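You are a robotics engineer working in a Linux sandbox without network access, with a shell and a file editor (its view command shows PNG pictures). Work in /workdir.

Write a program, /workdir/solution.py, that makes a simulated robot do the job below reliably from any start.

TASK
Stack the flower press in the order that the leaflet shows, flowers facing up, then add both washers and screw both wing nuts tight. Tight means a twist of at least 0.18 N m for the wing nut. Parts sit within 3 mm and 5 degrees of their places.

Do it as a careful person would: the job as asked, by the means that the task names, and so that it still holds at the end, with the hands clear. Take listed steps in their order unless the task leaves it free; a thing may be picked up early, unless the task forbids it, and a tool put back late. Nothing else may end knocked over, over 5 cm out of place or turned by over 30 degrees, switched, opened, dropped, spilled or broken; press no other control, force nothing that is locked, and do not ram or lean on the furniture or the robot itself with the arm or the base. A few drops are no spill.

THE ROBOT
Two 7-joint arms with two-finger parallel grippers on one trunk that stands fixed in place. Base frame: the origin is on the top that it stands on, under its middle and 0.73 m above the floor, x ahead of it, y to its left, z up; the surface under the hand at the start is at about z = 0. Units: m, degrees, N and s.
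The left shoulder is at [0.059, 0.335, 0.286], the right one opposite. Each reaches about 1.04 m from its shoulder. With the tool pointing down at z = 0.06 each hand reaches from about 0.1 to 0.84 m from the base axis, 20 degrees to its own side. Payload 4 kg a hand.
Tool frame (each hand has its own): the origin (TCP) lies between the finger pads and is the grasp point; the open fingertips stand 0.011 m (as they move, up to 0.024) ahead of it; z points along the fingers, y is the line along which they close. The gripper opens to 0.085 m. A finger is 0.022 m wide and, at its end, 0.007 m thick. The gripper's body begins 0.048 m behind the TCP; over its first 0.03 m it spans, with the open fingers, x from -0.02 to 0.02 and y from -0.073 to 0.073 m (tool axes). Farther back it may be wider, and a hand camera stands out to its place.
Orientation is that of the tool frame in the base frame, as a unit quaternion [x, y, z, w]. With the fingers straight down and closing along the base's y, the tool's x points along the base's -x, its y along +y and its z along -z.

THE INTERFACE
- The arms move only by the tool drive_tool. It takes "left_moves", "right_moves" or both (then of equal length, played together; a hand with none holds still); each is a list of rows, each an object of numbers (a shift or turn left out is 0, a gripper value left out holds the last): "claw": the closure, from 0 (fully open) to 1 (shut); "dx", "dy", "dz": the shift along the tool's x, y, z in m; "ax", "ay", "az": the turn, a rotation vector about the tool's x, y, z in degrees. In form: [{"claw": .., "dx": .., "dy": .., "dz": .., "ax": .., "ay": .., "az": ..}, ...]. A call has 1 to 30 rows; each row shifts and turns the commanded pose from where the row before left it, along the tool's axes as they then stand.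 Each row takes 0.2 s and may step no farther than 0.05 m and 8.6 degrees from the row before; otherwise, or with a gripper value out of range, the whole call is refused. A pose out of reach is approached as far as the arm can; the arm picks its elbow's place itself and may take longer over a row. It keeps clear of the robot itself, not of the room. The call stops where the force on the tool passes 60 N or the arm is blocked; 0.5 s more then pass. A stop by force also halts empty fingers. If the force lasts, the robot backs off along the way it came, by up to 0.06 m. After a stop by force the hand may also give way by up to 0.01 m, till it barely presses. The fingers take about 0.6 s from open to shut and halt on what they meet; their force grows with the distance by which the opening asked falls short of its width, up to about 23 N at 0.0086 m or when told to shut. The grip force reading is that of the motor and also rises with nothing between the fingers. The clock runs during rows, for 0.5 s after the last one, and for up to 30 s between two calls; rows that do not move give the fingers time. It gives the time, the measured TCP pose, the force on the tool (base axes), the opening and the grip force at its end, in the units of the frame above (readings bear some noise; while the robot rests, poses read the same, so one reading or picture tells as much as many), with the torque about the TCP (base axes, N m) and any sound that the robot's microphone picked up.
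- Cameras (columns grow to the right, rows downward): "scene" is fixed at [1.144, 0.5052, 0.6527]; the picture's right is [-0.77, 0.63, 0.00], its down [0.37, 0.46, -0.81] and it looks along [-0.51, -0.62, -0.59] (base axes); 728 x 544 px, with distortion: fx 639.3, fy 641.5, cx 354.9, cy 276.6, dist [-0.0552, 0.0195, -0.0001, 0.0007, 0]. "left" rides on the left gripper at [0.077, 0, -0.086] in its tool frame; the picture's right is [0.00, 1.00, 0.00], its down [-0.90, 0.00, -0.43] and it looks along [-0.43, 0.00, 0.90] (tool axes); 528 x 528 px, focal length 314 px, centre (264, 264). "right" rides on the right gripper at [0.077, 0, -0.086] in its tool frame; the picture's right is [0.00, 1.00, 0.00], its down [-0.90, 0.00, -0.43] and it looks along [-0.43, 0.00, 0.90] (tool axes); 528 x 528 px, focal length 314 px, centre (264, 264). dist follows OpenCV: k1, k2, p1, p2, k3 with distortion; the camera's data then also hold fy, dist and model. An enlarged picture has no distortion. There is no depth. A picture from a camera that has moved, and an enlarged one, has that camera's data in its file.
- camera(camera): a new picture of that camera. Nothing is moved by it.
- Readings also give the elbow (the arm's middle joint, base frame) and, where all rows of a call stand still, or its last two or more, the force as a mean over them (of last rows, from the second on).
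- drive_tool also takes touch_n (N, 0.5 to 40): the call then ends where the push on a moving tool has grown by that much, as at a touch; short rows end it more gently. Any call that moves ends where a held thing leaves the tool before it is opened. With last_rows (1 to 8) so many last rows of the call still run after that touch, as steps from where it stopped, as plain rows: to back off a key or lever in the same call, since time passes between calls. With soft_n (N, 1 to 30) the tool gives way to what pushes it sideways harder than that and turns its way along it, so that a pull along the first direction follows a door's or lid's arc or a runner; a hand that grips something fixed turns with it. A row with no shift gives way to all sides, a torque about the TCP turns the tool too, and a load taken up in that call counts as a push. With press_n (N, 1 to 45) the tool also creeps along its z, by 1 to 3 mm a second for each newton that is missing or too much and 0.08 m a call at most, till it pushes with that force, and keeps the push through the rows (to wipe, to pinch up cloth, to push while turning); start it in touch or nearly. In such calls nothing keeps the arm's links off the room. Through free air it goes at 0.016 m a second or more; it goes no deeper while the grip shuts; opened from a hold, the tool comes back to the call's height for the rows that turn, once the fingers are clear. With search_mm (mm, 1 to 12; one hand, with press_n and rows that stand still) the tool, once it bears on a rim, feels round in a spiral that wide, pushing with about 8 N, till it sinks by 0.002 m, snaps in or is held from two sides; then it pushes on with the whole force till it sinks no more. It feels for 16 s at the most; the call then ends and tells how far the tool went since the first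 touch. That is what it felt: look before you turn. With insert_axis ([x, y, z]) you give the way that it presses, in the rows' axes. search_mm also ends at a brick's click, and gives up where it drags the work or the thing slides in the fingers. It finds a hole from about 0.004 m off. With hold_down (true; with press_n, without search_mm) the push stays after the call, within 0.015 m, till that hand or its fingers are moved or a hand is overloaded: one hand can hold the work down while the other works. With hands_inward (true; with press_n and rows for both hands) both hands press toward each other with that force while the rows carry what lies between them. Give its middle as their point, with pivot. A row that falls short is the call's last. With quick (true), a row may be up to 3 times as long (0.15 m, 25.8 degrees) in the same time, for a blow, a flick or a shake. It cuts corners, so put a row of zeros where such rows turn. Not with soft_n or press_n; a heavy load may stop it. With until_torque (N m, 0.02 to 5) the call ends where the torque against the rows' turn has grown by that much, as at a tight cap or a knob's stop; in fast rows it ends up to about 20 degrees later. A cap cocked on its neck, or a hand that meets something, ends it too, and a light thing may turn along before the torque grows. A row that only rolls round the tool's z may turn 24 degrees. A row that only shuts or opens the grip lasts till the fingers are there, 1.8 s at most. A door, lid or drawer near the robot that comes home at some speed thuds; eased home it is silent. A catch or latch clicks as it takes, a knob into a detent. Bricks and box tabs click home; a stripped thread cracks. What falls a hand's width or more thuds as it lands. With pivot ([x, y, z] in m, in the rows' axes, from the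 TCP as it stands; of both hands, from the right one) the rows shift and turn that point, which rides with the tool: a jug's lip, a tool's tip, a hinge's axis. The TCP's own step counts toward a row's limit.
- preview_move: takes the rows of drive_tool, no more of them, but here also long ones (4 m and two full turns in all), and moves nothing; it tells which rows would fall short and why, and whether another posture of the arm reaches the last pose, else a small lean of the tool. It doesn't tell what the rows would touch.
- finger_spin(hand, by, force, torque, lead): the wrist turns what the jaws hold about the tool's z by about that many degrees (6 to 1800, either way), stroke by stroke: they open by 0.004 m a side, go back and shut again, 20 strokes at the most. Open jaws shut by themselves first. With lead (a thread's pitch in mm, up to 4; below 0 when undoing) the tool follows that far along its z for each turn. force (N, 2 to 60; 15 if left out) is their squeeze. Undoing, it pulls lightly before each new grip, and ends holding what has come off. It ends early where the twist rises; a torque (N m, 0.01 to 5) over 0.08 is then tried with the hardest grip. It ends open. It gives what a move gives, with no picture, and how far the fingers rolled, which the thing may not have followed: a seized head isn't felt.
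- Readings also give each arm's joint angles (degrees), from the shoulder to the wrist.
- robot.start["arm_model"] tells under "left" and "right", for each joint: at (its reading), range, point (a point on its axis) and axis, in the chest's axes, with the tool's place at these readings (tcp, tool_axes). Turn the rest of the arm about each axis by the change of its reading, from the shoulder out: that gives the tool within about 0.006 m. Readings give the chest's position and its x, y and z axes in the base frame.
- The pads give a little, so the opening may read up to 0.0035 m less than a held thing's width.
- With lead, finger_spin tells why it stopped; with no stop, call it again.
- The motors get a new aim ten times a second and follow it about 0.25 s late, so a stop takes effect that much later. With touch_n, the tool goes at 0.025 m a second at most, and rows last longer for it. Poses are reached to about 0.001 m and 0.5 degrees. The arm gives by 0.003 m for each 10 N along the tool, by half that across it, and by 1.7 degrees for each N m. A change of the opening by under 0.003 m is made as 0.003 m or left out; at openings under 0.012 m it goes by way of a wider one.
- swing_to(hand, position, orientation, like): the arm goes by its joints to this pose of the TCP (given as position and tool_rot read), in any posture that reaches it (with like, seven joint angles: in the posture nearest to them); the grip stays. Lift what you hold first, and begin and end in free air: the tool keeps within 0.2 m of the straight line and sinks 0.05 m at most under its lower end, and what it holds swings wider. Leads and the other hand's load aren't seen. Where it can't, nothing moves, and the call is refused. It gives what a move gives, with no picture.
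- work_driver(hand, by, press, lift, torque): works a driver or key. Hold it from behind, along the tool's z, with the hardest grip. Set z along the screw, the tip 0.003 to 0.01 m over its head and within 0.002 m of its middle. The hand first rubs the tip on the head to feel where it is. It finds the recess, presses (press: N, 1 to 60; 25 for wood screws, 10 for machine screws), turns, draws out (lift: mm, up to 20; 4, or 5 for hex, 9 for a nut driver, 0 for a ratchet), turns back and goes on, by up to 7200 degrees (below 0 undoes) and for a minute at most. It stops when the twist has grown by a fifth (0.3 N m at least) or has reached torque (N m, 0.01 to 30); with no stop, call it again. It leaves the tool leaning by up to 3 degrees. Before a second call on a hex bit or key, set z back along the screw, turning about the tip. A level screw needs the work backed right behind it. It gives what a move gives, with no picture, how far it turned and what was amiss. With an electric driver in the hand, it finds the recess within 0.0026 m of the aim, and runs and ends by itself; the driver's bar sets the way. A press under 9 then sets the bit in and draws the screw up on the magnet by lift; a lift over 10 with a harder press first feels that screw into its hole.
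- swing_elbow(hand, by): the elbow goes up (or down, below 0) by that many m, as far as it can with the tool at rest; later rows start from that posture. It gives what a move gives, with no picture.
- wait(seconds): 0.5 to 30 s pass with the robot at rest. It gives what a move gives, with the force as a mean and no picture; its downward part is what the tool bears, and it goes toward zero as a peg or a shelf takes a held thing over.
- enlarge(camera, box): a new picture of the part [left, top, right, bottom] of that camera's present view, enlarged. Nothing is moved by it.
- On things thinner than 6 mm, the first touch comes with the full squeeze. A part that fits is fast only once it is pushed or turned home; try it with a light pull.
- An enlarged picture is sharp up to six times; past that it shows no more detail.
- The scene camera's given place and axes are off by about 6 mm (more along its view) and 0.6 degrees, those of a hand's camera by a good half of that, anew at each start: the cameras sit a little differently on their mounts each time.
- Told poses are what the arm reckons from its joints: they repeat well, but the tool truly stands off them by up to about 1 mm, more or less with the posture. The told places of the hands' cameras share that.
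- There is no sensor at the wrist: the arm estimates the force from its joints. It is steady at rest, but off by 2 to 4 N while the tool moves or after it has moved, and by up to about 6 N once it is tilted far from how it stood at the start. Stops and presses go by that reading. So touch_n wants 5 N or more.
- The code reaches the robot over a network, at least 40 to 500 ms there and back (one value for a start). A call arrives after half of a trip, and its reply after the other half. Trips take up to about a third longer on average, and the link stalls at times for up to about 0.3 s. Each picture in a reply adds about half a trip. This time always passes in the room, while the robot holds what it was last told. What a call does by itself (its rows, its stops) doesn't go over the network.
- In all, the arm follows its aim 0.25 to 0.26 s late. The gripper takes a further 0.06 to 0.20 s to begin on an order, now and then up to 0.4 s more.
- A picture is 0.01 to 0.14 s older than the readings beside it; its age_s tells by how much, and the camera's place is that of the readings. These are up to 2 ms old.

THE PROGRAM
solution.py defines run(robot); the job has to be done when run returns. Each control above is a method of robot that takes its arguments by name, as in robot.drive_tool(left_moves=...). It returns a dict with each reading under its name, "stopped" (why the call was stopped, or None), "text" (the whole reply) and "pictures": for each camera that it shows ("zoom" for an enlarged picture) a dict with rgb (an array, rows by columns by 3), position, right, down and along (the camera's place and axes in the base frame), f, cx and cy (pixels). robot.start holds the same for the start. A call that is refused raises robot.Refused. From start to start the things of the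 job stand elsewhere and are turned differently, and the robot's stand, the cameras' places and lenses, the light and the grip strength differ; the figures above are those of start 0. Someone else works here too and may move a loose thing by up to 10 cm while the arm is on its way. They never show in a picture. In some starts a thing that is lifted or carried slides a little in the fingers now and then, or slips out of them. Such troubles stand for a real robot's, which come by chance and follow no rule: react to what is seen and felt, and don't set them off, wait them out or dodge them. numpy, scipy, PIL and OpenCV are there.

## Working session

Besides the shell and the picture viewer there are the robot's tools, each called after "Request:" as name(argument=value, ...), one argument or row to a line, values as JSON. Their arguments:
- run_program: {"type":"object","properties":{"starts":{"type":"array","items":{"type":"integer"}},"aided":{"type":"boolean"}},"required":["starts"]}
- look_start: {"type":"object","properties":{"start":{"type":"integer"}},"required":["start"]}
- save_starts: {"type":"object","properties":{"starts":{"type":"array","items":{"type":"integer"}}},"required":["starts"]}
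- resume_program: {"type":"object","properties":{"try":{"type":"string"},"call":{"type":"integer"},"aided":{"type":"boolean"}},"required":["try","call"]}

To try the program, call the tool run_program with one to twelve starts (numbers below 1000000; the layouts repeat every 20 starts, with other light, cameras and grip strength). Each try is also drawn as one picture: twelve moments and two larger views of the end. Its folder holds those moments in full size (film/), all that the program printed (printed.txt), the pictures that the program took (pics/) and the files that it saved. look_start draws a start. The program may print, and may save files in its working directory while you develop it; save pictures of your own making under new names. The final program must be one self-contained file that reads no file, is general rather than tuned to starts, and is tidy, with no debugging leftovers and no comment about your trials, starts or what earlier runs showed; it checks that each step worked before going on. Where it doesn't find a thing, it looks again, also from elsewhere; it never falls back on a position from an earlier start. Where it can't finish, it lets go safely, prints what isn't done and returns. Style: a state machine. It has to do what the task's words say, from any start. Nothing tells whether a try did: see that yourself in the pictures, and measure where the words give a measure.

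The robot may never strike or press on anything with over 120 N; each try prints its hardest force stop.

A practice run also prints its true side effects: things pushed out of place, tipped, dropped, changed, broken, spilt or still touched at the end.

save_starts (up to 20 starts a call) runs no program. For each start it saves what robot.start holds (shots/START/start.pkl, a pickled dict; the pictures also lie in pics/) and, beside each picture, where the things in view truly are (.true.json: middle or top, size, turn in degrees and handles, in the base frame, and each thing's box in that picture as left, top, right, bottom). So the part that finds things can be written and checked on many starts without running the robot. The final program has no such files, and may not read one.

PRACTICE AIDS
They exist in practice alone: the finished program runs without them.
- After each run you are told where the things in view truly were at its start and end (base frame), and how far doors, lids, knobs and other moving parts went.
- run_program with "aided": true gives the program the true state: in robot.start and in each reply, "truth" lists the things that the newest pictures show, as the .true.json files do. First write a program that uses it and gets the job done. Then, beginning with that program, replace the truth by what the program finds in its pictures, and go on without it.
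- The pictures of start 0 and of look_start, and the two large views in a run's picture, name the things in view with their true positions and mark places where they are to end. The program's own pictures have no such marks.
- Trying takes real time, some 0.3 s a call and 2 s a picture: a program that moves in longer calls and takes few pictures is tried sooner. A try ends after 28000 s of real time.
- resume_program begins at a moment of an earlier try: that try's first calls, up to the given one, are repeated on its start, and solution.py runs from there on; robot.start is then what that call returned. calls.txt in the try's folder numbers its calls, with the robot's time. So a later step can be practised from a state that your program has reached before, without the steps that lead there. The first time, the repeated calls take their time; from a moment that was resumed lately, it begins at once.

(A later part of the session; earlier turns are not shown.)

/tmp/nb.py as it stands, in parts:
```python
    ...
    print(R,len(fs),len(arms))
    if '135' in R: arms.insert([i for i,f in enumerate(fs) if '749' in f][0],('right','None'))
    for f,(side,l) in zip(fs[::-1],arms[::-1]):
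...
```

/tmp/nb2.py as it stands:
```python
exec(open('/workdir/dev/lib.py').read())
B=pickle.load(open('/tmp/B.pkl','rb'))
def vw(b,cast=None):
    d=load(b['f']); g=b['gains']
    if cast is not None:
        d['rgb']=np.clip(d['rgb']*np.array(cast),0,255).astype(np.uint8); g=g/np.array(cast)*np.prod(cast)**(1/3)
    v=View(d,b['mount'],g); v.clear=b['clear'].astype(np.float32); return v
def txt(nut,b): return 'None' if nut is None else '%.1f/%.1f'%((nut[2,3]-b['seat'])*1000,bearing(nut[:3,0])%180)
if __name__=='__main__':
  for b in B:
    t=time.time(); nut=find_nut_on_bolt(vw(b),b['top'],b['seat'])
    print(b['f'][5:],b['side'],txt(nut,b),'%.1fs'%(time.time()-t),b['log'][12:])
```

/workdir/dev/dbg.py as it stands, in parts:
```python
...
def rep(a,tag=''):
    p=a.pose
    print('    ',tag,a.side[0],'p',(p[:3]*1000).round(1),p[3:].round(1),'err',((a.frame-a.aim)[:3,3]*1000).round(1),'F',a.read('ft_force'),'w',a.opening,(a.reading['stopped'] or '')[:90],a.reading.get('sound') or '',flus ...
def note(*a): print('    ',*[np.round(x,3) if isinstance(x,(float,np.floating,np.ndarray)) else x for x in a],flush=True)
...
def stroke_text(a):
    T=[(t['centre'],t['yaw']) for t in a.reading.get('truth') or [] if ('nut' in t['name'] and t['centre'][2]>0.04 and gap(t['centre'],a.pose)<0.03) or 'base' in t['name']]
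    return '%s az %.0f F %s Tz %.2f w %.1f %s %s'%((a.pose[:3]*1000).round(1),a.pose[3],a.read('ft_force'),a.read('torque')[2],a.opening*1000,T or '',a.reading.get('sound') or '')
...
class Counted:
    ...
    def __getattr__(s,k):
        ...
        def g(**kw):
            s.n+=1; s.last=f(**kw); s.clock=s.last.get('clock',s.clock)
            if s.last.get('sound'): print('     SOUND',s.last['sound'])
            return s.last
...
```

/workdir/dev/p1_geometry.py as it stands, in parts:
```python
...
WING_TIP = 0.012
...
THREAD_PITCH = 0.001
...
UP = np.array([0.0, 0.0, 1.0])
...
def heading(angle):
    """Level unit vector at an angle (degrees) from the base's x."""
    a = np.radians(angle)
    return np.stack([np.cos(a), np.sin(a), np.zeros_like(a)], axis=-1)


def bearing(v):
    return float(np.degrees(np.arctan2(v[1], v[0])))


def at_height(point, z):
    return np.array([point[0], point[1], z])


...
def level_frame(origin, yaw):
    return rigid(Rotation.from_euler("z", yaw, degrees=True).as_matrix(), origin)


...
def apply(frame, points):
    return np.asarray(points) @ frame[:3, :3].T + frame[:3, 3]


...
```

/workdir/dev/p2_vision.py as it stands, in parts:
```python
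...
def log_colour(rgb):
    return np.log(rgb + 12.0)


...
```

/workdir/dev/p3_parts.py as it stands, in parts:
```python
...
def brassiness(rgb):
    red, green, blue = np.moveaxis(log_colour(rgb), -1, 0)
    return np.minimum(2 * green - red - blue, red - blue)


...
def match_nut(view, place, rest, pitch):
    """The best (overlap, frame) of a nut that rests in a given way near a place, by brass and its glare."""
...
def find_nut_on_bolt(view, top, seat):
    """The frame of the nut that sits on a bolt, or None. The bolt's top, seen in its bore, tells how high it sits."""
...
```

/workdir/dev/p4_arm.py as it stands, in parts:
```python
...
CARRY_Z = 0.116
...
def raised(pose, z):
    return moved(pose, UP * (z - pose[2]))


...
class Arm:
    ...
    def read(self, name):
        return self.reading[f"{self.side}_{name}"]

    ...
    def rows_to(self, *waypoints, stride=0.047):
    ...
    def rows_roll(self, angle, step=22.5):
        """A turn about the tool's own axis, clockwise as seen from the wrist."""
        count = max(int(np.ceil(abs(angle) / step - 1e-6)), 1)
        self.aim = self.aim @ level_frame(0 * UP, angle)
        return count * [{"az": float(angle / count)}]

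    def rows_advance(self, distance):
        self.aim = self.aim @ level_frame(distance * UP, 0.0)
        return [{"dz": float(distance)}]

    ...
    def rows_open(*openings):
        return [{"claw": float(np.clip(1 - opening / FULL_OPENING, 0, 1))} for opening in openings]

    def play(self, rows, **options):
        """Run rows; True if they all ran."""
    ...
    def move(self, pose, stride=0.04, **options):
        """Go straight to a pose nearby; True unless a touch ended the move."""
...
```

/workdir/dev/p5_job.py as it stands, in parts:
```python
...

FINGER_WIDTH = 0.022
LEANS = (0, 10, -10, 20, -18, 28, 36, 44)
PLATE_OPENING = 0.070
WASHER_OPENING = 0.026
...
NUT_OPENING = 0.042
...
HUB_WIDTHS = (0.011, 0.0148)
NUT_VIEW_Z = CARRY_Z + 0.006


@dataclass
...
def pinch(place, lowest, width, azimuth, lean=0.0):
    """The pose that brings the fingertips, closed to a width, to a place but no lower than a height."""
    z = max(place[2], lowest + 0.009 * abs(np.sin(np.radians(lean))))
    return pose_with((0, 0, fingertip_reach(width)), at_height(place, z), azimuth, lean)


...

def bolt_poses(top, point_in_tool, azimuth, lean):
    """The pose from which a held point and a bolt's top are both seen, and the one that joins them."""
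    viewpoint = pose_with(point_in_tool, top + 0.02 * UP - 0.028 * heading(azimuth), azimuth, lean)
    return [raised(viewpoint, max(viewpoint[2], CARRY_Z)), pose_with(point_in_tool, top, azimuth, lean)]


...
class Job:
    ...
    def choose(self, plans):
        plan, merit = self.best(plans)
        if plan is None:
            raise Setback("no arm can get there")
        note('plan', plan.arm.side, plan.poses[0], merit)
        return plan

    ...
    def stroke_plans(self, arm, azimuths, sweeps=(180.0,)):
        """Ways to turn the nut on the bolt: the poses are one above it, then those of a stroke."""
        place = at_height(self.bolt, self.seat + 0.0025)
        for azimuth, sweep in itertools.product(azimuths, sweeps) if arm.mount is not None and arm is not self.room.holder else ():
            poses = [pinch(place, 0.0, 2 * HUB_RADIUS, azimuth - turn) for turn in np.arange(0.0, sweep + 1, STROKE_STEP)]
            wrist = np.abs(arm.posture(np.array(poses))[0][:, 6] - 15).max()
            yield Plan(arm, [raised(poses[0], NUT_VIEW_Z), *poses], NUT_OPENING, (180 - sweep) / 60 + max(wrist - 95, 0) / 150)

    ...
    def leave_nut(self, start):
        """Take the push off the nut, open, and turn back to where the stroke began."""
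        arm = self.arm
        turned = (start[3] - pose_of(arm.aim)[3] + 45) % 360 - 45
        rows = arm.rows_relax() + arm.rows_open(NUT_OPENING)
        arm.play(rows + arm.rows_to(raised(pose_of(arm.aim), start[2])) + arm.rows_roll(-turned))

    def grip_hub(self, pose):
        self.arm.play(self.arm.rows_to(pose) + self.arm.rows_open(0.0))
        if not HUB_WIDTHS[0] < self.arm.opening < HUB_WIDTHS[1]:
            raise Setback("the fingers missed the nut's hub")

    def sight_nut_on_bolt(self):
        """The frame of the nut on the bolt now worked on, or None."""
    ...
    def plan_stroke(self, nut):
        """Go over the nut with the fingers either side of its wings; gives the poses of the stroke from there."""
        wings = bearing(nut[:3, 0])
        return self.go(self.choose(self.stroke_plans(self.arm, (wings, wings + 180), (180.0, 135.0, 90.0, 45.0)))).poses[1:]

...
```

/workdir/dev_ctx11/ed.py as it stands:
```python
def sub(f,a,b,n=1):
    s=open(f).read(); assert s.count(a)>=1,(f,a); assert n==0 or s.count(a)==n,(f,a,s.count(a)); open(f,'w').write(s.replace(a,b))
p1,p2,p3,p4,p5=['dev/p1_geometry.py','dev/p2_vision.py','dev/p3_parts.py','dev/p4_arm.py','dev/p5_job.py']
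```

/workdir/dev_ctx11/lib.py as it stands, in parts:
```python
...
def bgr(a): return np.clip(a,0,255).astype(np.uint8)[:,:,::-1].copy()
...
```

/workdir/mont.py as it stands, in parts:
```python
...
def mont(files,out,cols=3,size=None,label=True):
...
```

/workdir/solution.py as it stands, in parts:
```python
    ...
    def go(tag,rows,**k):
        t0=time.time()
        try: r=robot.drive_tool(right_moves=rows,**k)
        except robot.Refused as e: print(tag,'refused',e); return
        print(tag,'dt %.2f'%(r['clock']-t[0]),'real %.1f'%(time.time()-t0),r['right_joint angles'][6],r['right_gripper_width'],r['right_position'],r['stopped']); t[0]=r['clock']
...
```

```bash
cd /workdir && sed -i "s/arms.insert(\[i for i,f in enumerate(fs) if '749' in f\]\[0\],/arms.insert(len(arms)+1-(len(fs)-[i for i,f in enumerate(fs) if '749' in f][0]),/" /tmp/nb.py && python3 /tmp/nb.py && cat > /tmp/nb3.py <<'E'
import sys; sys.path.insert(0,'/tmp')
from nb2 import *
import nb2
ims=[]
for b in B:
    if not any(k in b['f'] for k in ('135/pics/749','135/pics/782','135/pics/425','135/pics/612')): continue
    v=vw(b); print(b['f'],b['side'])
    for z in np.linspace(b['seat'], BOLT_TOP_Z - 0.002, 3):
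        overlap, nut = match_nut(v, at_height(b['top'], z), NUT_STANDING, 0.0006)
        print('  ',overlap,bearing(nut[:3,0]),(nut[:3,3]-at_height(b['top'],b['seat']))*1000)
    ims+= [bgr(v.rgb),bgr(np.dstack(3*[brassiness(v.rgb)*300+60])),bgr(np.dstack(3*[np.clip(np.linalg.norm(np.dstack([cv2.Sobel(log_colour(v.rgb),cv2.CV_32F,1,0),cv2.Sobel(log_colour(v.rgb),cv2.CV_32F,0,1)]),axis=-1),0,1)*255]))]
mont(ims,'/tmp/m.png',6,260)
E
python3 /tmp/nb3.py
```

```text
runs/027_start2 0 21
runs/028_start106 38 24
runs/029_start118 41 30
runs/045_start135 42 30
85
runs/045_start135/pics/425_zoom.png right
   0.7242425084114075 160.0 [ 0.6 -1.8  0. ]
   0.7067022323608398 160.0 [-1.8 -1.2  3.2]
   0.6832584738731384 160.0 [-3.6  0.   6.4]
runs/045_start135/pics/612_zoom.png right
   0.6086573004722595 152.0 [ 0.  -2.4  0. ]
   0.5924698710441589 152.0 [-2.4 -1.2  3.2]
   0.5756171345710754 152.0 [-4.2 -0.6  6.4]
runs/045_start135/pics/749_zoom.png right
   0.6760711669921875 160.0 [-5.4 -1.8  0. ]
   0.6633288264274597 160.0 [-7.2 -1.2  3.2]
   0.6551498174667358 160.0 [-8.4 -0.6  6.4]
runs/045_start135/pics/782_zoom.png left
   0.546242892742157 160.0 [-3.6  0.6  0. ]
   0.5068894028663635 160.0 [-1.8  1.2  3.2]
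   0.4858224093914032 168.0 [0.  1.2 6.4]
```

View /tmp/m.png

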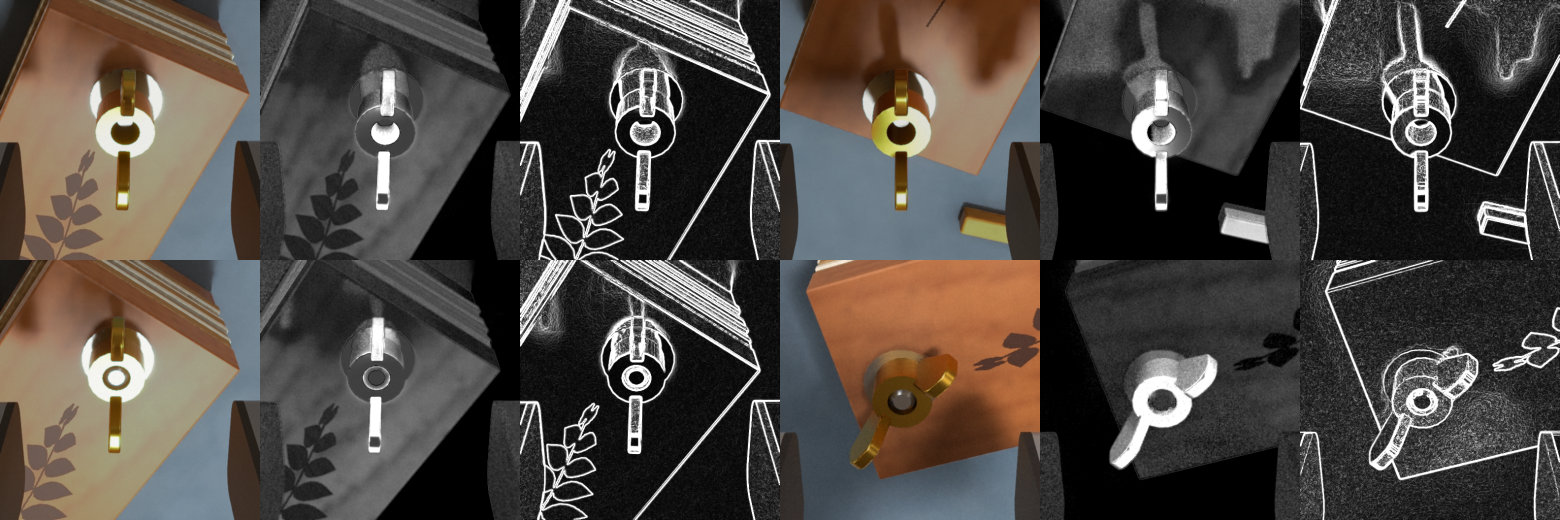

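```bash
cd /workdir && cat > /tmp/nb4.py <<'E'
import sys; sys.path.insert(0,'/tmp')
from nb2 import *
cv2.setNumThreads(1)
casts={'red':(1.42,0.82,0.6),'blue':(0.85,1.1,1.25),'dark':(.55,.55,.55),'bright':(1.5,1.5,1.5)}
for b in B[int(sys.argv[1])::2]:
    if b['side']=='right' and '135' in b['f']: continue
    print(b['f'][5:],txt(find_nut_on_bolt(vw(b),b['top'],b['seat']),b),'|',' '.join(txt(find_nut_on_bolt(vw(b,c),b['top']+(0.001,-0.001,0),b['seat']),b) for c in casts.values()),flush=True)
E
(python3 /tmp/nb4.py 0 > /tmp/o0 & python3 /tmp/nb4.py 1 > /tmp/o1; wait); cat /tmp/o0 /tmp/o1 | sort | sed 's/.*start//; s/pics.//; s/_zoom.png//'
```

```text
106/441 3.4/121.9 | 3.4/122.0 3.4/122.0 3.4/122.0 3.3/122.0
106/457 1.7/143.6 | 1.7/143.6 1.7/143.6 1.7/143.6 1.7/143.6
106/466 0.9/147.5 | 0.9/147.5 0.9/147.5 None 0.8/147.6
106/477 -3.3/147.4 | -3.2/147.5 -3.2/147.5 -3.2/147.6 -3.2/147.5
106/489 0.2/148.2 | 0.2/148.3 0.1/148.6 0.2/148.3 0.1/148.1
106/502 -0.4/149.3 | -0.4/149.4 -0.4/149.3 -0.4/149.3 -0.4/149.2
106/514 -0.9/150.9 | -0.9/150.9 -0.9/150.9 -0.9/151.0 -0.9/151.0
106/527 -1.4/175.4 | -1.4/175.5 -1.4/175.5 -1.4/175.4 -1.4/175.4
106/534 -1.6/171.1 | -1.6/171.1 -1.6/171.1 -1.6/171.1 -1.6/171.2
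106/588 None | None None None None
106/618 4.9/159.7 | 5.0/159.8 5.0/159.7 5.1/159.8 5.0/159.7
106/636 3.5/167.4 | 3.5/167.4 3.5/167.4 3.5/167.3 3.5/167.4
106/654 1.5/8.9 | 1.6/8.8 1.5/9.0 1.6/8.7 1.5/9.0
106/663 1.1/9.7 | 1.1/9.8 1.1/9.8 1.2/9.6 1.1/9.8
106/672 1.4/8.8 | 1.4/8.9 1.4/8.7 1.4/8.8 1.5/8.8
106/684 0.9/10.3 | 1.0/10.3 0.8/10.3 1.0/10.3 0.9/10.4
106/698 0.4/11.4 | 0.5/11.4 0.3/11.3 0.4/11.4 0.3/11.4
106/711 -0.2/12.6 | -0.2/12.7 -0.3/12.6 -0.1/12.6 -0.2/12.5
106/725 -0.6/14.2 | -0.5/14.4 -0.7/14.3 -0.6/14.2 -0.5/14.1
106/737 -1.1/18.3 | -1.0/18.4 -1.1/18.4 -1.1/18.3 -0.9/18.4
106/746 -1.4/148.6 | -1.5/148.8 -1.3/148.5 None None
106/756 -0.3/161.9 | -0.3/161.9 -0.3/161.9 -0.3/161.9 -0.3/161.9
106/767 -2.3/160.8 | -1.4/160.9 -2.4/160.9 -1.4/160.9 -1.4/160.9
106/774 -2.1/156.3 | -1.2/156.3 -1.2/156.3 -1.2/156.3 -1.9/156.3
118/475 5.1/152.2 | 6.0/151.6 4.7/152.2 6.0/151.7 None
118/493 4.6/172.9 | 4.8/172.9 4.1/172.8 4.7/172.9 3.4/172.7
118/509 1.6/13.5 | 1.9/13.7 1.6/13.4 None None
118/516 1.4/34.2 | 1.5/34.3 1.3/34.3 1.4/34.3 0.8/34.3
118/522 0.6/80.3 | 0.6/80.4 0.6/79.9 0.7/80.1 0.6/80.1
118/543 1.1/80.8 | 1.1/80.9 1.1/80.9 1.1/80.7 -0.5/80.8
118/556 1.0/80.4 | 1.0/80.1 1.0/80.5 1.1/80.5 None
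118/568 0.3/82.6 | 0.3/82.6 0.2/82.9 0.3/82.7 0.2/82.9
118/581 -0.4/84.3 | -0.4/84.3 -0.4/84.3 -0.3/84.3 -0.5/84.4
118/593 -0.9/85.3 | -0.9/85.5 -1.0/85.5 -0.9/85.5 -1.0/85.5
118/606 -2.9/88.2 | -2.9/88.3 -2.4/88.6 -2.7/88.6 -2.8/88.6
118/618 -2.9/91.5 | -3.2/91.5 -3.2/91.5 -2.9/91.6 -2.0/91.5
118/628 -2.1/59.0 | -2.0/58.6 -2.0/58.7 -1.9/60.3 -2.0/58.6
118/704 5.4/138.5 | 4.7/138.5 4.5/138.4 5.0/138.4 5.0/138.5
118/719 4.2/158.2 | 4.9/158.4 3.6/158.2 4.6/158.2 5.0/158.2
118/735 1.6/178.8 | 1.8/178.8 1.6/178.7 1.7/178.8 None
118/741 1.2/1.3 | 1.4/1.4 1.2/1.0 1.4/1.0 None
118/747 0.8/2.9 | 0.8/3.0 0.8/3.1 0.9/3.0 1.1/2.9
118/758 0.5/3.4 | 0.6/3.5 0.5/3.5 0.6/3.5 0.5/3.5
118/770 0.1/3.7 | 0.2/3.7 0.1/3.7 0.2/3.6 0.1/4.1
118/782 -0.5/4.4 | -0.5/4.3 -0.5/4.3 -0.5/4.3 -0.6/4.3
118/795 -1.8/5.8 | -1.6/5.9 -1.6/5.9 -1.9/5.7 -1.5/5.9
118/807 -2.6/8.3 | -2.4/8.1 -2.4/8.3 -3.5/8.2 -2.2/8.4
118/819 -3.9/11.3 | None None -3.8/11.2 -3.9/11.3
118/830 -3.2/136.6 | -3.3/136.5 -3.2/136.5 -3.4/136.5 -3.6/136.5
118/839 -0.4/63.9 | -0.3/64.0 -0.4/64.0 -0.4/63.9 -1.9/64.2
118/851 -1.5/64.0 | -1.4/64.1 -1.5/63.9 -1.5/63.8 None
118/860 -2.6/54.9 | -2.6/54.9 -2.6/54.9 -1.9/54.9 -2.6/55.0
118/868 -0.9/136.1 | -0.9/136.2 -0.9/136.1 -0.9/136.2 -0.9/136.1
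118/870 -0.9/55.6 | -0.9/55.8 -0.9/55.6 -0.8/55.7 -1.0/55.7
135/437 4.9/157.6 | 5.0/157.6 4.9/157.6 5.1/157.6 4.8/157.6
135/443 4.1/23.4 | 4.1/23.4 4.1/23.4 4.2/23.4 4.1/23.4
135/460 3.1/46.0 | 3.1/46.0 3.1/46.0 3.2/45.9 3.1/46.0
135/476 1.3/47.4 | 1.3/47.5 1.3/47.7 1.3/47.7 1.3/47.6
135/482 0.8/48.1 | 0.8/47.8 0.8/47.8 0.8/48.0 0.8/48.1
135/483 0.7/47.7 | 0.8/47.7 0.7/48.1 0.8/48.2 0.7/48.2
135/496 0.2/49.2 | 0.2/49.2 0.2/49.2 0.3/49.2 0.2/49.2
135/508 -0.3/51.2 | -0.3/50.9 -0.3/51.1 -0.3/51.2 -0.4/51.1
135/520 -0.8/53.4 | -0.8/53.4 -0.9/53.7 -0.8/53.4 -0.9/53.4
135/536 -1.9/73.9 | -2.0/73.9 -2.0/73.9 -1.8/73.9 -2.0/73.9
135/549 -3.4/155.6 | -3.4/155.6 -3.5/155.6 -3.4/155.8 -3.3/155.4
135/624 4.9/151.0 | 4.9/151.0 4.9/150.9 5.0/151.0 4.8/150.9
135/630 4.5/16.1 | 4.5/16.1 4.5/16.1 4.5/16.1 4.5/16.1
135/646 3.1/39.0 | 3.1/39.0 3.1/39.1 3.1/39.0 3.1/38.9
135/662 1.4/42.2 | 1.4/42.2 1.4/42.3 1.4/42.1 1.3/42.3
135/668 0.9/43.4 | 0.9/43.8 0.9/43.7 0.9/43.6 0.9/43.7
135/669 0.8/43.3 | 0.8/43.7 0.8/43.7 0.9/43.7 0.8/43.8
135/681 0.2/44.7 | 0.2/44.5 0.2/44.6 0.2/44.7 0.2/44.5
135/693 -0.2/45.4 | -0.2/45.3 -0.2/45.4 -0.2/45.3 -0.3/45.5
135/706 -0.8/47.0 | -0.8/47.0 -0.8/47.1 -0.8/47.1 -0.8/47.1
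135/718 -1.5/50.2 | -1.6/50.1 -1.8/50.2 -1.2/50.1 -2.0/50.1
135/741 -2.2/96.7 | -2.1/96.7 -2.2/96.7 -2.1/96.6 -2.3/96.7
135/782 -0.7/158.7 | -0.7/158.6 -0.7/158.6 -0.6/158.7 -0.7/158.7
135/793 -1.5/158.8 | -1.5/158.8 -1.6/158.8 -1.3/158.8 -1.7/158.7
135/794 -1.6/158.8 | -1.6/158.8 -1.6/158.9 -1.4/158.9 -1.8/158.7
135/802 -2.2/154.4 | -1.5/154.4 -1.5/154.4 -1.5/154.4 -1.5/154.3
135/810 -0.6/96.6 | -0.6/96.5 -0.6/96.5 -0.6/96.6 -0.6/96.6
135/812 -0.6/154.7 | -0.6/154.7 -0.6/154.7 -0.6/154.7 -0.6/154.7
```

```bash
cd /workdir && cat res.sh res2.sh emb.sh; sed -n '372,382p' runs/045_start135/calls.txt; grep -n -B1 -A22 "STEP DONE 12" runs/045_start135/printed.txt | cut -c1-150 | head -5
```

```text
#!/bin/bash
# res.sh runs/X/jobN.pkl [state] : build a solution that resumes from that pickle
cd /workdir; ./emb.sh $1 >/dev/null; N=$(basename $1 .pkl); N=${N#job}
cat > /tmp/x.py <<P
def run(robot):
    job=restore(Counted(robot,$N),'emb.pkl'); job.run(job.${2:-next_step})
P
./build.sh dev/dbg.py dev/_emb.py /tmp/x.py; echo call $N
#!/bin/bash
# res2.sh runs/X/jobN.pkl CALL state [python code] : resume at any call from an earlier pickle
cd /workdir; ./emb.sh $1 >/dev/null
cat > /tmp/x.py <<P
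def run(robot):
    job=restore(Counted(robot,$2),'emb.pkl')
    for a in job.arms:
        a.reading=robot.start; a.aim=a.frame; a.parked=a.pose[2]>0.35
    job.arm=min(job.arms,key=lambda a:a.pose[2])
    $4
    job.run(job.$3)
P
./build.sh dev/dbg.py dev/_emb.py /tmp/x.py; echo call $2
#!/bin/bash
# emb.sh pickle -> dev/_emb.py
python - "$1" <<'P'
import sys,base64,zlib
b=base64.b64encode(zlib.compress(open(sys.argv[1],'rb').read())).decode()
open('/workdir/dev/_emb.py','w').write("import base64,zlib\nopen('emb.pkl','wb').write(zlib.decompress(base64.b64decode('%s')))\n"%b)
print(len(b))
P
372 558.0 s drive_tool
373 559.0 s drive_tool
374 560.1 s drive_tool
375 561.1 s drive_tool
376 562.5 s drive_tool
377 568.3 s drive_tool
378 573.1 s drive_tool
379 573.5 s enlarge
380 582.6 s drive_tool
381 584.2 s drive_tool
382 585.3 s drive_tool
288-     washer on the lid [-0.205  0.216] 1.1
289:     STEP DONE 12 job341.pkl
290-> search ('nut', 1) t 492.8 n 341 cpu 40
291-     plan left [   0.388    0.285    0.253 -134.      12.   ] 0.536
292-     q l [-52, 46, -94, 103, 34, 83, 86] swivel 58 [-0.2 -0.3 -0.2] [ 0.2 -0.1 -0. ]
```

```bash
cd /workdir && cp -r dev dev_ctx12a && python3 - <<'E'
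exec(open('dev/ed.py').read())
sub(p5,'''def bolt_poses(top''','''def spin_poses(nut, azimuth, half_turns):
    """Poses in which the shut fingertips, without turning, go round a nut's axis and push a wing ahead of them."""
    corners = np.array([(1, 1, 0), (1, -1, 0), (-1, -1, 0), (-1, 1, 0)]) * (FINGER_WIDTH / 2, FINGER_THICKNESS, 0)
    path = [corner + SPIN_RADIUS * heading(90 - 90 * k - turn) for k, corner in enumerate(corners) for turn in (0, 45, 90)]
    places = [path[0] * (0, 1, 0)] + [path[k % 12] - k * THREAD_PITCH / 12 * UP for k in range(3 + 6 * half_turns)]
    return [pinch(place, 0.0, 0.0, azimuth) for place in apply(level_frame(nut[:3, 3] + WING_TIP * UP, azimuth), places)]


def bolt_poses(top''')
sub(p5,'''FINGER_WIDTH = 0.022
''','''FINGER_WIDTH = 0.022
FINGER_THICKNESS = 0.007
''')
sub(p5,'''NUT_VIEW_Z = CARRY_Z + 0.006
''','''NUT_VIEW_Z = CARRY_Z + 0.006
SPIN_RADIUS = 0.0085
''')
s=open('dev/dbg.py').read()
s=s.replace('''            s.n+=1; s.last=f(**kw); s.clock=s.last.get('clock',s.clock)
''','''            s.n+=1; t=time.time(); c=s.clock; s.last=f(**kw); s.clock=s.last.get('clock',s.clock)
            with open('times.txt','a') as o: o.write('%d %s sim %.1f real %.1f\\n'%(s.n,k,s.clock-c,time.time()-t))
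''')
open('dev/dbg.py','w').write(s)
E
cat > dev/e9.py <<'E'
def timed(job,tag,f):
    t,c=time.time(),job.robot.clock; r=f(); print('## %s sim %.1f real %.0f'%(tag,job.robot.clock-c,time.time()-t),flush=True); return r
def experiment(job):
    job.robot.clock=573.1
    timed(job,'wait',lambda:job.robot.wait(seconds=2))
    arm=job.arm
    nut=timed(job,'look',job.sight_nut_on_bolt)
    poses=timed(job,'plan',lambda:job.plan_stroke(nut))
    for _ in range(2):
        timed(job,'grip',lambda:job.grip_hub(poses[0]))
        timed(job,'roll',lambda:arm.play(arm.rows_advance(0.008)+arm.rows_roll(poses[0][3]-poses[-1][3]))); note(stroke_text(arm))
        timed(job,'leave',lambda:job.leave_nut(poses[0]))
    timed(job,'up',lambda:arm.move(raised(poses[0],NUT_VIEW_Z)))
    def spin(n):
        arm=job.arm
        nut=job.sight_nut_on_bolt(); wings=bearing(nut[:3,0])
        plan=job.choose(job.stroke_plans(arm,(wings,wings+180),[0.0]))
        ps=spin_poses(nut,plan.poses[0][3],n); plan.poses[0]=raised(ps[0],NUT_VIEW_Z); plan.opening=0.0
        timed(job,'go',lambda:job.go(plan))
        timed(job,'spin',lambda:arm.play(arm.rows_to(*ps))); note(stroke_text(arm)); rep(arm)
        timed(job,'off',lambda:arm.play(arm.rows_to(raised(ps[-1],NUT_VIEW_Z))+arm.rows_open(NUT_OPENING)+arm.rows_to(raised(pinch(job.bolt,0,0,ps[0][3]),NUT_VIEW_Z)))); note(stroke_text(arm))
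        job.sight_nut_on_bolt()
    spin(4)
    timed(job,'hold',job.hold_press)
    timed(job,'wait held',lambda:job.robot.wait(seconds=2))
    spin(6)
E
./res2.sh runs/045_start135/job341.pkl 378 finish "experiment(job); return" && cat dev/e9.py >> solution.py && python3 -m py_compile solution.py && python3 - <<'E'
exec(open('/workdir/dev/lib.py').read())
print(np.array(spin_poses(level_frame((0,0,0.07),0.),0.,2))*1000)
E
```

```text
call 378
[[  0.      15.5    106.       0.       0.    ]
 [ 11.      15.5    106.       0.       0.    ]
 [ 17.0104  13.0104 105.9167   0.       0.    ]
 [ 19.5      7.     105.8333   0.       0.    ]
 [ 19.5     -7.     105.75     0.       0.    ]
 [ 17.0104 -13.0104 105.6667   0.       0.    ]
 [ 11.     -15.5    105.5833   0.       0.    ]
 [-11.     -15.5    105.5      0.       0.    ]
 [-17.0104 -13.0104 105.4167   0.       0.    ]
 [-19.5     -7.     105.3333   0.       0.    ]
 [-19.5      7.     105.25     0.       0.    ]
 [-17.0104  13.0104 105.1667   0.       0.    ]
 [-11.      15.5    105.0833   0.       0.    ]
 [ 11.      15.5    105.       0.       0.    ]
 [ 17.0104  13.0104 104.9167   0.       0.    ]
 [ 19.5      7.     104.8333   0.       0.    ]]
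```

Request:
resume_program(
  try="045_start135",
  call=378,
  aided=true,
)

```text
start 135: the program crashed; ended at 635 s after 27 calls; force stops 0; side effects: press top is still touched; picture: runs/047_start135/film.png
truly, at the start (base frame, m): press base middle [0.513, 0.088, 0.041], turned 135.0 degrees; cardboard spacer middle [0.794, -0.012, 0.017], turned 133.0 degrees; fern blotter middle [0.352, 0.309, 0.016], turned 136.0 degrees; cardboard spacer middle [0.292, 0.249, 0.017], turned 134.0 degrees; poppy blotter middle [0.734, -0.072, 0.016], turned 133.0 degrees; cardboard spacer middle [0.674, -0.133, 0.017], turned 136.0 degrees; marigold blotter middle [0.232, 0.189, 0.016], turned 134.0 degrees; cardboard spacer middle [0.412, 0.369, 0.017], turned 133.0 degrees; lavender blotter middle [0.613, -0.193, 0.016], turned 136.0 degrees; cardboard spacer middle [0.603, 0.179, 0.017], turned 134.0 degrees; press lid middle [0.422, -0.002, 0.021], turned 135.0 degrees; washer middle [0.651, 0.035, 0.016], turned 135.0 degrees; washer middle [0.46, 0.226, 0.016], turned 135.0 degrees; wing nut middle [0.546, -0.072, 0.015], turned 60.0 degrees; wing nut middle [0.341, 0.093, 0.015], turned 133.0 degrees; flower press leaflet middle [0.343, -0.144, 0.133], turned 134.0 degrees
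truly, at the end (base frame, m): press base middle [0.525, 0.095, 0.041], turned 121.0 degrees; cardboard spacer middle [0.525, 0.096, 0.049], turned 121.0 degrees; fern blotter middle [0.525, 0.095, 0.027], turned 121.0 degrees; cardboard spacer middle [0.526, 0.095, 0.03], turned 121.0 degrees; poppy blotter middle [0.525, 0.096, 0.033], turned 121.0 degrees; cardboard spacer middle [0.525, 0.096, 0.036], turned 122.0 degrees; marigold blotter middle [0.525, 0.096, 0.04], turned 122.0 degrees; cardboard spacer middle [0.526, 0.095, 0.043], turned 122.0 degrees; lavender blotter middle [0.525, 0.096, 0.046], turned 121.0 degrees; cardboard spacer middle [0.525, 0.096, 0.024], turned 122.0 degrees; press lid middle [0.525, 0.096, 0.057], turned 121.0 degrees; washer middle [0.491, 0.151, 0.064], turned 119.0 degrees; washer middle [0.559, 0.039, 0.063], turned 121.0 degrees; wing nut middle [0.545, -0.074, 0.015], turned 59.0 degrees; wing nut middle [0.49, 0.151, 0.079], turned -34.0 degrees; blue project board middle [0.513, 0.089, 0.008], turned 135.0 degrees
m 3.3 real 23
     [466.9 136.8  91.8] az -23 F [0.9, -2.3, 8.5] Tz 0.07 w 13.6 [([0.511, 0.089, 0.041], 134.0), ([0.466, 0.137, 0.079], -21.0)] 
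## leave sim 3.9 real 9
## up sim 1.2 real 1
     nut on bolt [-0.063  1.012  6.162] 158.791 0.66
     plan right [  0.465   0.138   0.122 158.791   0.   ] -2.3
     q r [25, 63, -63, 64, 54, 80, 80] swivel 56 [ 0.4  0.2 -0.4] [-0.1 -0.2 -0.1]
## go sim 2.8 real 2
## spin sim 6.4 real 25
     [443.5 138.8 105.8] az 159 F [1.0, 0.1, -0.9] Tz 0.06 w 0.0 [([0.525, 0.094, 0.041], 121.0)] 
      r p [443.5 138.8 105.8] [158.9  -0.2] err [-0.5  0.2  0.2] F [1.0, 0.1, -0.9] w 0.0  
## off sim 1.9 real 2
     [464.4 137.9 122.3] az 159 F [0.3, 0.4, -0.9] Tz 0.02 w 42.5 [([0.525, 0.094, 0.041], 121.0), ([0.49, 0.151, 0.079], -34.0)] 
     plan right [  0.526   0.037   0.131 270.    -60.   ] 0.672
     q r [-21, 67, -57, 99, -24, 21, -74] swivel 52 [-0.3 -0.2 -0.2] [-0.  -0.1  0. ]
     stop r p [525.4  36.6  84.6] [-90. -60.] err [-0.2 -0.1  8.8] F [0.1, -2.5, 0.9] w 0.0 stopped in row 1 (right hand): the force on the tool changed by as much as was asked; the  
     bear [ 0.196  0.014 -2.652] [-0.3, -3.1, 5.0] [  0.525   0.036   0.084 -89.819 -60.163]
     bear [ 0.098 -0.309 -5.14 ] [-0.8, -4.2, 10.2] [  0.525   0.037   0.084 -89.819 -60.385]
     bear [ 0.099 -0.656 -7.815] [-1.3, -4.8, 13.7] [  0.525   0.036   0.084 -89.72  -60.454]
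     bear [ -0.099  -0.839 -10.427] [-0.7, -4.3, 18.7] [  0.525   0.036   0.083 -89.581 -60.815]
     bear [ -0.198  -1.318 -12.259] [-1.6, -4.3, 22.2] [  0.525   0.036   0.083 -89.663 -61.037]
     holding r p [525.3  36.1  82.9] [-89.7 -61. ] err [ 0.2  1.3 12.3] F [-1.6, -4.3, 22.2] w 0.0  
     plan left [ 0.465  0.138  0.122 20.     0.   ] 0.589
     q l [0, 38, -39, 100, 30, 53, -72] swivel 24 [ 1.2 -0.3 -0.1] [0.3 0.2 0. ]
## hold sim 22.6 real 153
## wait held sim 2.8 real 39
Traceback (most recent call last):
  File "solution.py", line 2448, in run
    experiment(job); return
    ~~~~~~~~~~^^^^^
  File "solution.py", line 2475, in experiment
    spin(6)
    ~~~~^^^
  File "solution.py", line 2465, in spin
    nut=job.sight_nut_on_bolt(); wings=bearing(nut[:3,0])
                                               ~~~^^^^^^
TypeError: 'NoneType' object is not subscriptable
```

```bash
cd /workdir; d=$(ls -d runs/* | tail -1); cut -c1-200 $d/printed.txt; cat $d/times.txt
```

```text
## wait sim 2.9 real 2
     nut on bolt [0.041 0.54  6.895] 157.297 0.63
## look sim 0.0 real 2
     plan right [  0.465   0.137   0.122 157.297   0.   ] 0.686
     q r [26, 67, -68, 60, 59, 84, 78] swivel 62 [-0.3 -0.1 -0.7] [-0.2  0.1 -0.1]
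## plan sim 2.8 real 2
## grip sim 2.1 real 7
## roll sim 3.2 real 26
     [466.  137.1  90.4] az -23 F [-0.3, -4.4, 8.0] Tz -0.06 w 13.6 [([0.511, 0.089, 0.041], 134.0), ([0.466, 0.137, 0.079], 158.0)] 
## leave sim 4.1 real 13
## grip sim 1.7 real 5
## roll sim 3.3 real 23
     [466.9 136.8  91.8] az -23 F [0.9, -2.3, 8.5] Tz 0.07 w 13.6 [([0.511, 0.089, 0.041], 134.0), ([0.466, 0.137, 0.079], -21.0)] 
## leave sim 3.9 real 9
## up sim 1.2 real 1
     nut on bolt [-0.063  1.012  6.162] 158.791 0.66
     plan right [  0.465   0.138   0.122 158.791   0.   ] -2.3
     q r [25, 63, -63, 64, 54, 80, 80] swivel 56 [ 0.4  0.2 -0.4] [-0.1 -0.2 -0.1]
## go sim 2.8 real 2
## spin sim 6.4 real 25
     [443.5 138.8 105.8] az 159 F [1.0, 0.1, -0.9] Tz 0.06 w 0.0 [([0.525, 0.094, 0.041], 121.0)] 
      r p [443.5 138.8 105.8] [158.9  -0.2] err [-0.5  0.2  0.2] F [1.0, 0.1, -0.9] w 0.0  
## off sim 1.9 real 2
     [464.4 137.9 122.3] az 159 F [0.3, 0.4, -0.9] Tz 0.02 w 42.5 [([0.525, 0.094, 0.041], 121.0), ([0.49, 0.151, 0.079], -34.0)] 
     plan right [  0.526   0.037   0.131 270.    -60.   ] 0.672
     q r [-21, 67, -57, 99, -24, 21, -74] swivel 52 [-0.3 -0.2 -0.2] [-0.  -0.1  0. ]
     stop r p [525.4  36.6  84.6] [-90. -60.] err [-0.2 -0.1  8.8] F [0.1, -2.5, 0.9] w 0.0 stopped in row 1 (right hand): the force on the tool changed by as much as was asked; the  
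     bear [ 0.196  0.014 -2.652] [-0.3, -3.1, 5.0] [  0.525   0.036   0.084 -89.819 -60.163]
     bear [ 0.098 -0.309 -5.14 ] [-0.8, -4.2, 10.2] [  0.525   0.037   0.084 -89.819 -60.385]
     bear [ 0.099 -0.656 -7.815] [-1.3, -4.8, 13.7] [  0.525   0.036   0.084 -89.72  -60.454]
     bear [ -0.099  -0.839 -10.427] [-0.7, -4.3, 18.7] [  0.525   0.036   0.083 -89.581 -60.815]
     bear [ -0.198  -1.318 -12.259] [-1.6, -4.3, 22.2] [  0.525   0.036   0.083 -89.663 -61.037]
     holding r p [525.3  36.1  82.9] [-89.7 -61. ] err [ 0.2  1.3 12.3] F [-1.6, -4.3, 22.2] w 0.0  
     plan left [ 0.465  0.138  0.122 20.     0.   ] 0.589
     q l [0, 38, -39, 100, 30, 53, -72] swivel 24 [ 1.2 -0.3 -0.1] [0.3 0.2 0. ]
## hold sim 22.6 real 153
## wait held sim 2.8 real 39
Traceback (most recent call last):
  File "solution.py", line 2448, in run
    experiment(job); return
    ~~~~~~~~~~^^^^^
  File "solution.py", line 2475, in experiment
    spin(6)
    ~~~~^^^
  File "solution.py", line 2465, in spin
    nut=job.sight_nut_on_bolt(); wings=bearing(nut[:3,0])
                                               ~~~^^^^^^
TypeError: 'NoneType' object is not subscriptable
379 wait sim 2.9 real 2.3
380 enlarge sim 0.0 real 0.7
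381 drive_tool sim 2.8 real 2.2
382 drive_tool sim 2.1 real 7.3
383 drive_tool sim 3.2 real 26.4
384 drive_tool sim 4.1 real 12.6
385 drive_tool sim 1.7 real 5.2
386 drive_tool sim 3.3 real 23.4
387 drive_tool sim 3.9 real 8.7
388 drive_tool sim 1.2 real 1.0
389 enlarge sim 0.0 real 0.7
390 drive_tool sim 2.8 real 2.1
391 drive_tool sim 6.4 real 25.2
392 drive_tool sim 1.9 real 1.6
393 enlarge sim 0.0 real 0.9
394 drive_tool sim 9.1 real 8.0
395 drive_tool sim 1.5 real 1.5
396 drive_tool sim 1.0 real 1.1
397 drive_tool sim 1.6 real 8.9
398 drive_tool sim 1.0 real 12.2
399 drive_tool sim 1.1 real 14.1
400 drive_tool sim 1.0 real 14.4
401 drive_tool sim 1.0 real 15.8
402 drive_tool sim 1.0 real 14.1
403 drive_tool sim 4.3 real 62.2
404 wait sim 2.8 real 38.9
405 enlarge sim 0.0 real 4.9
```

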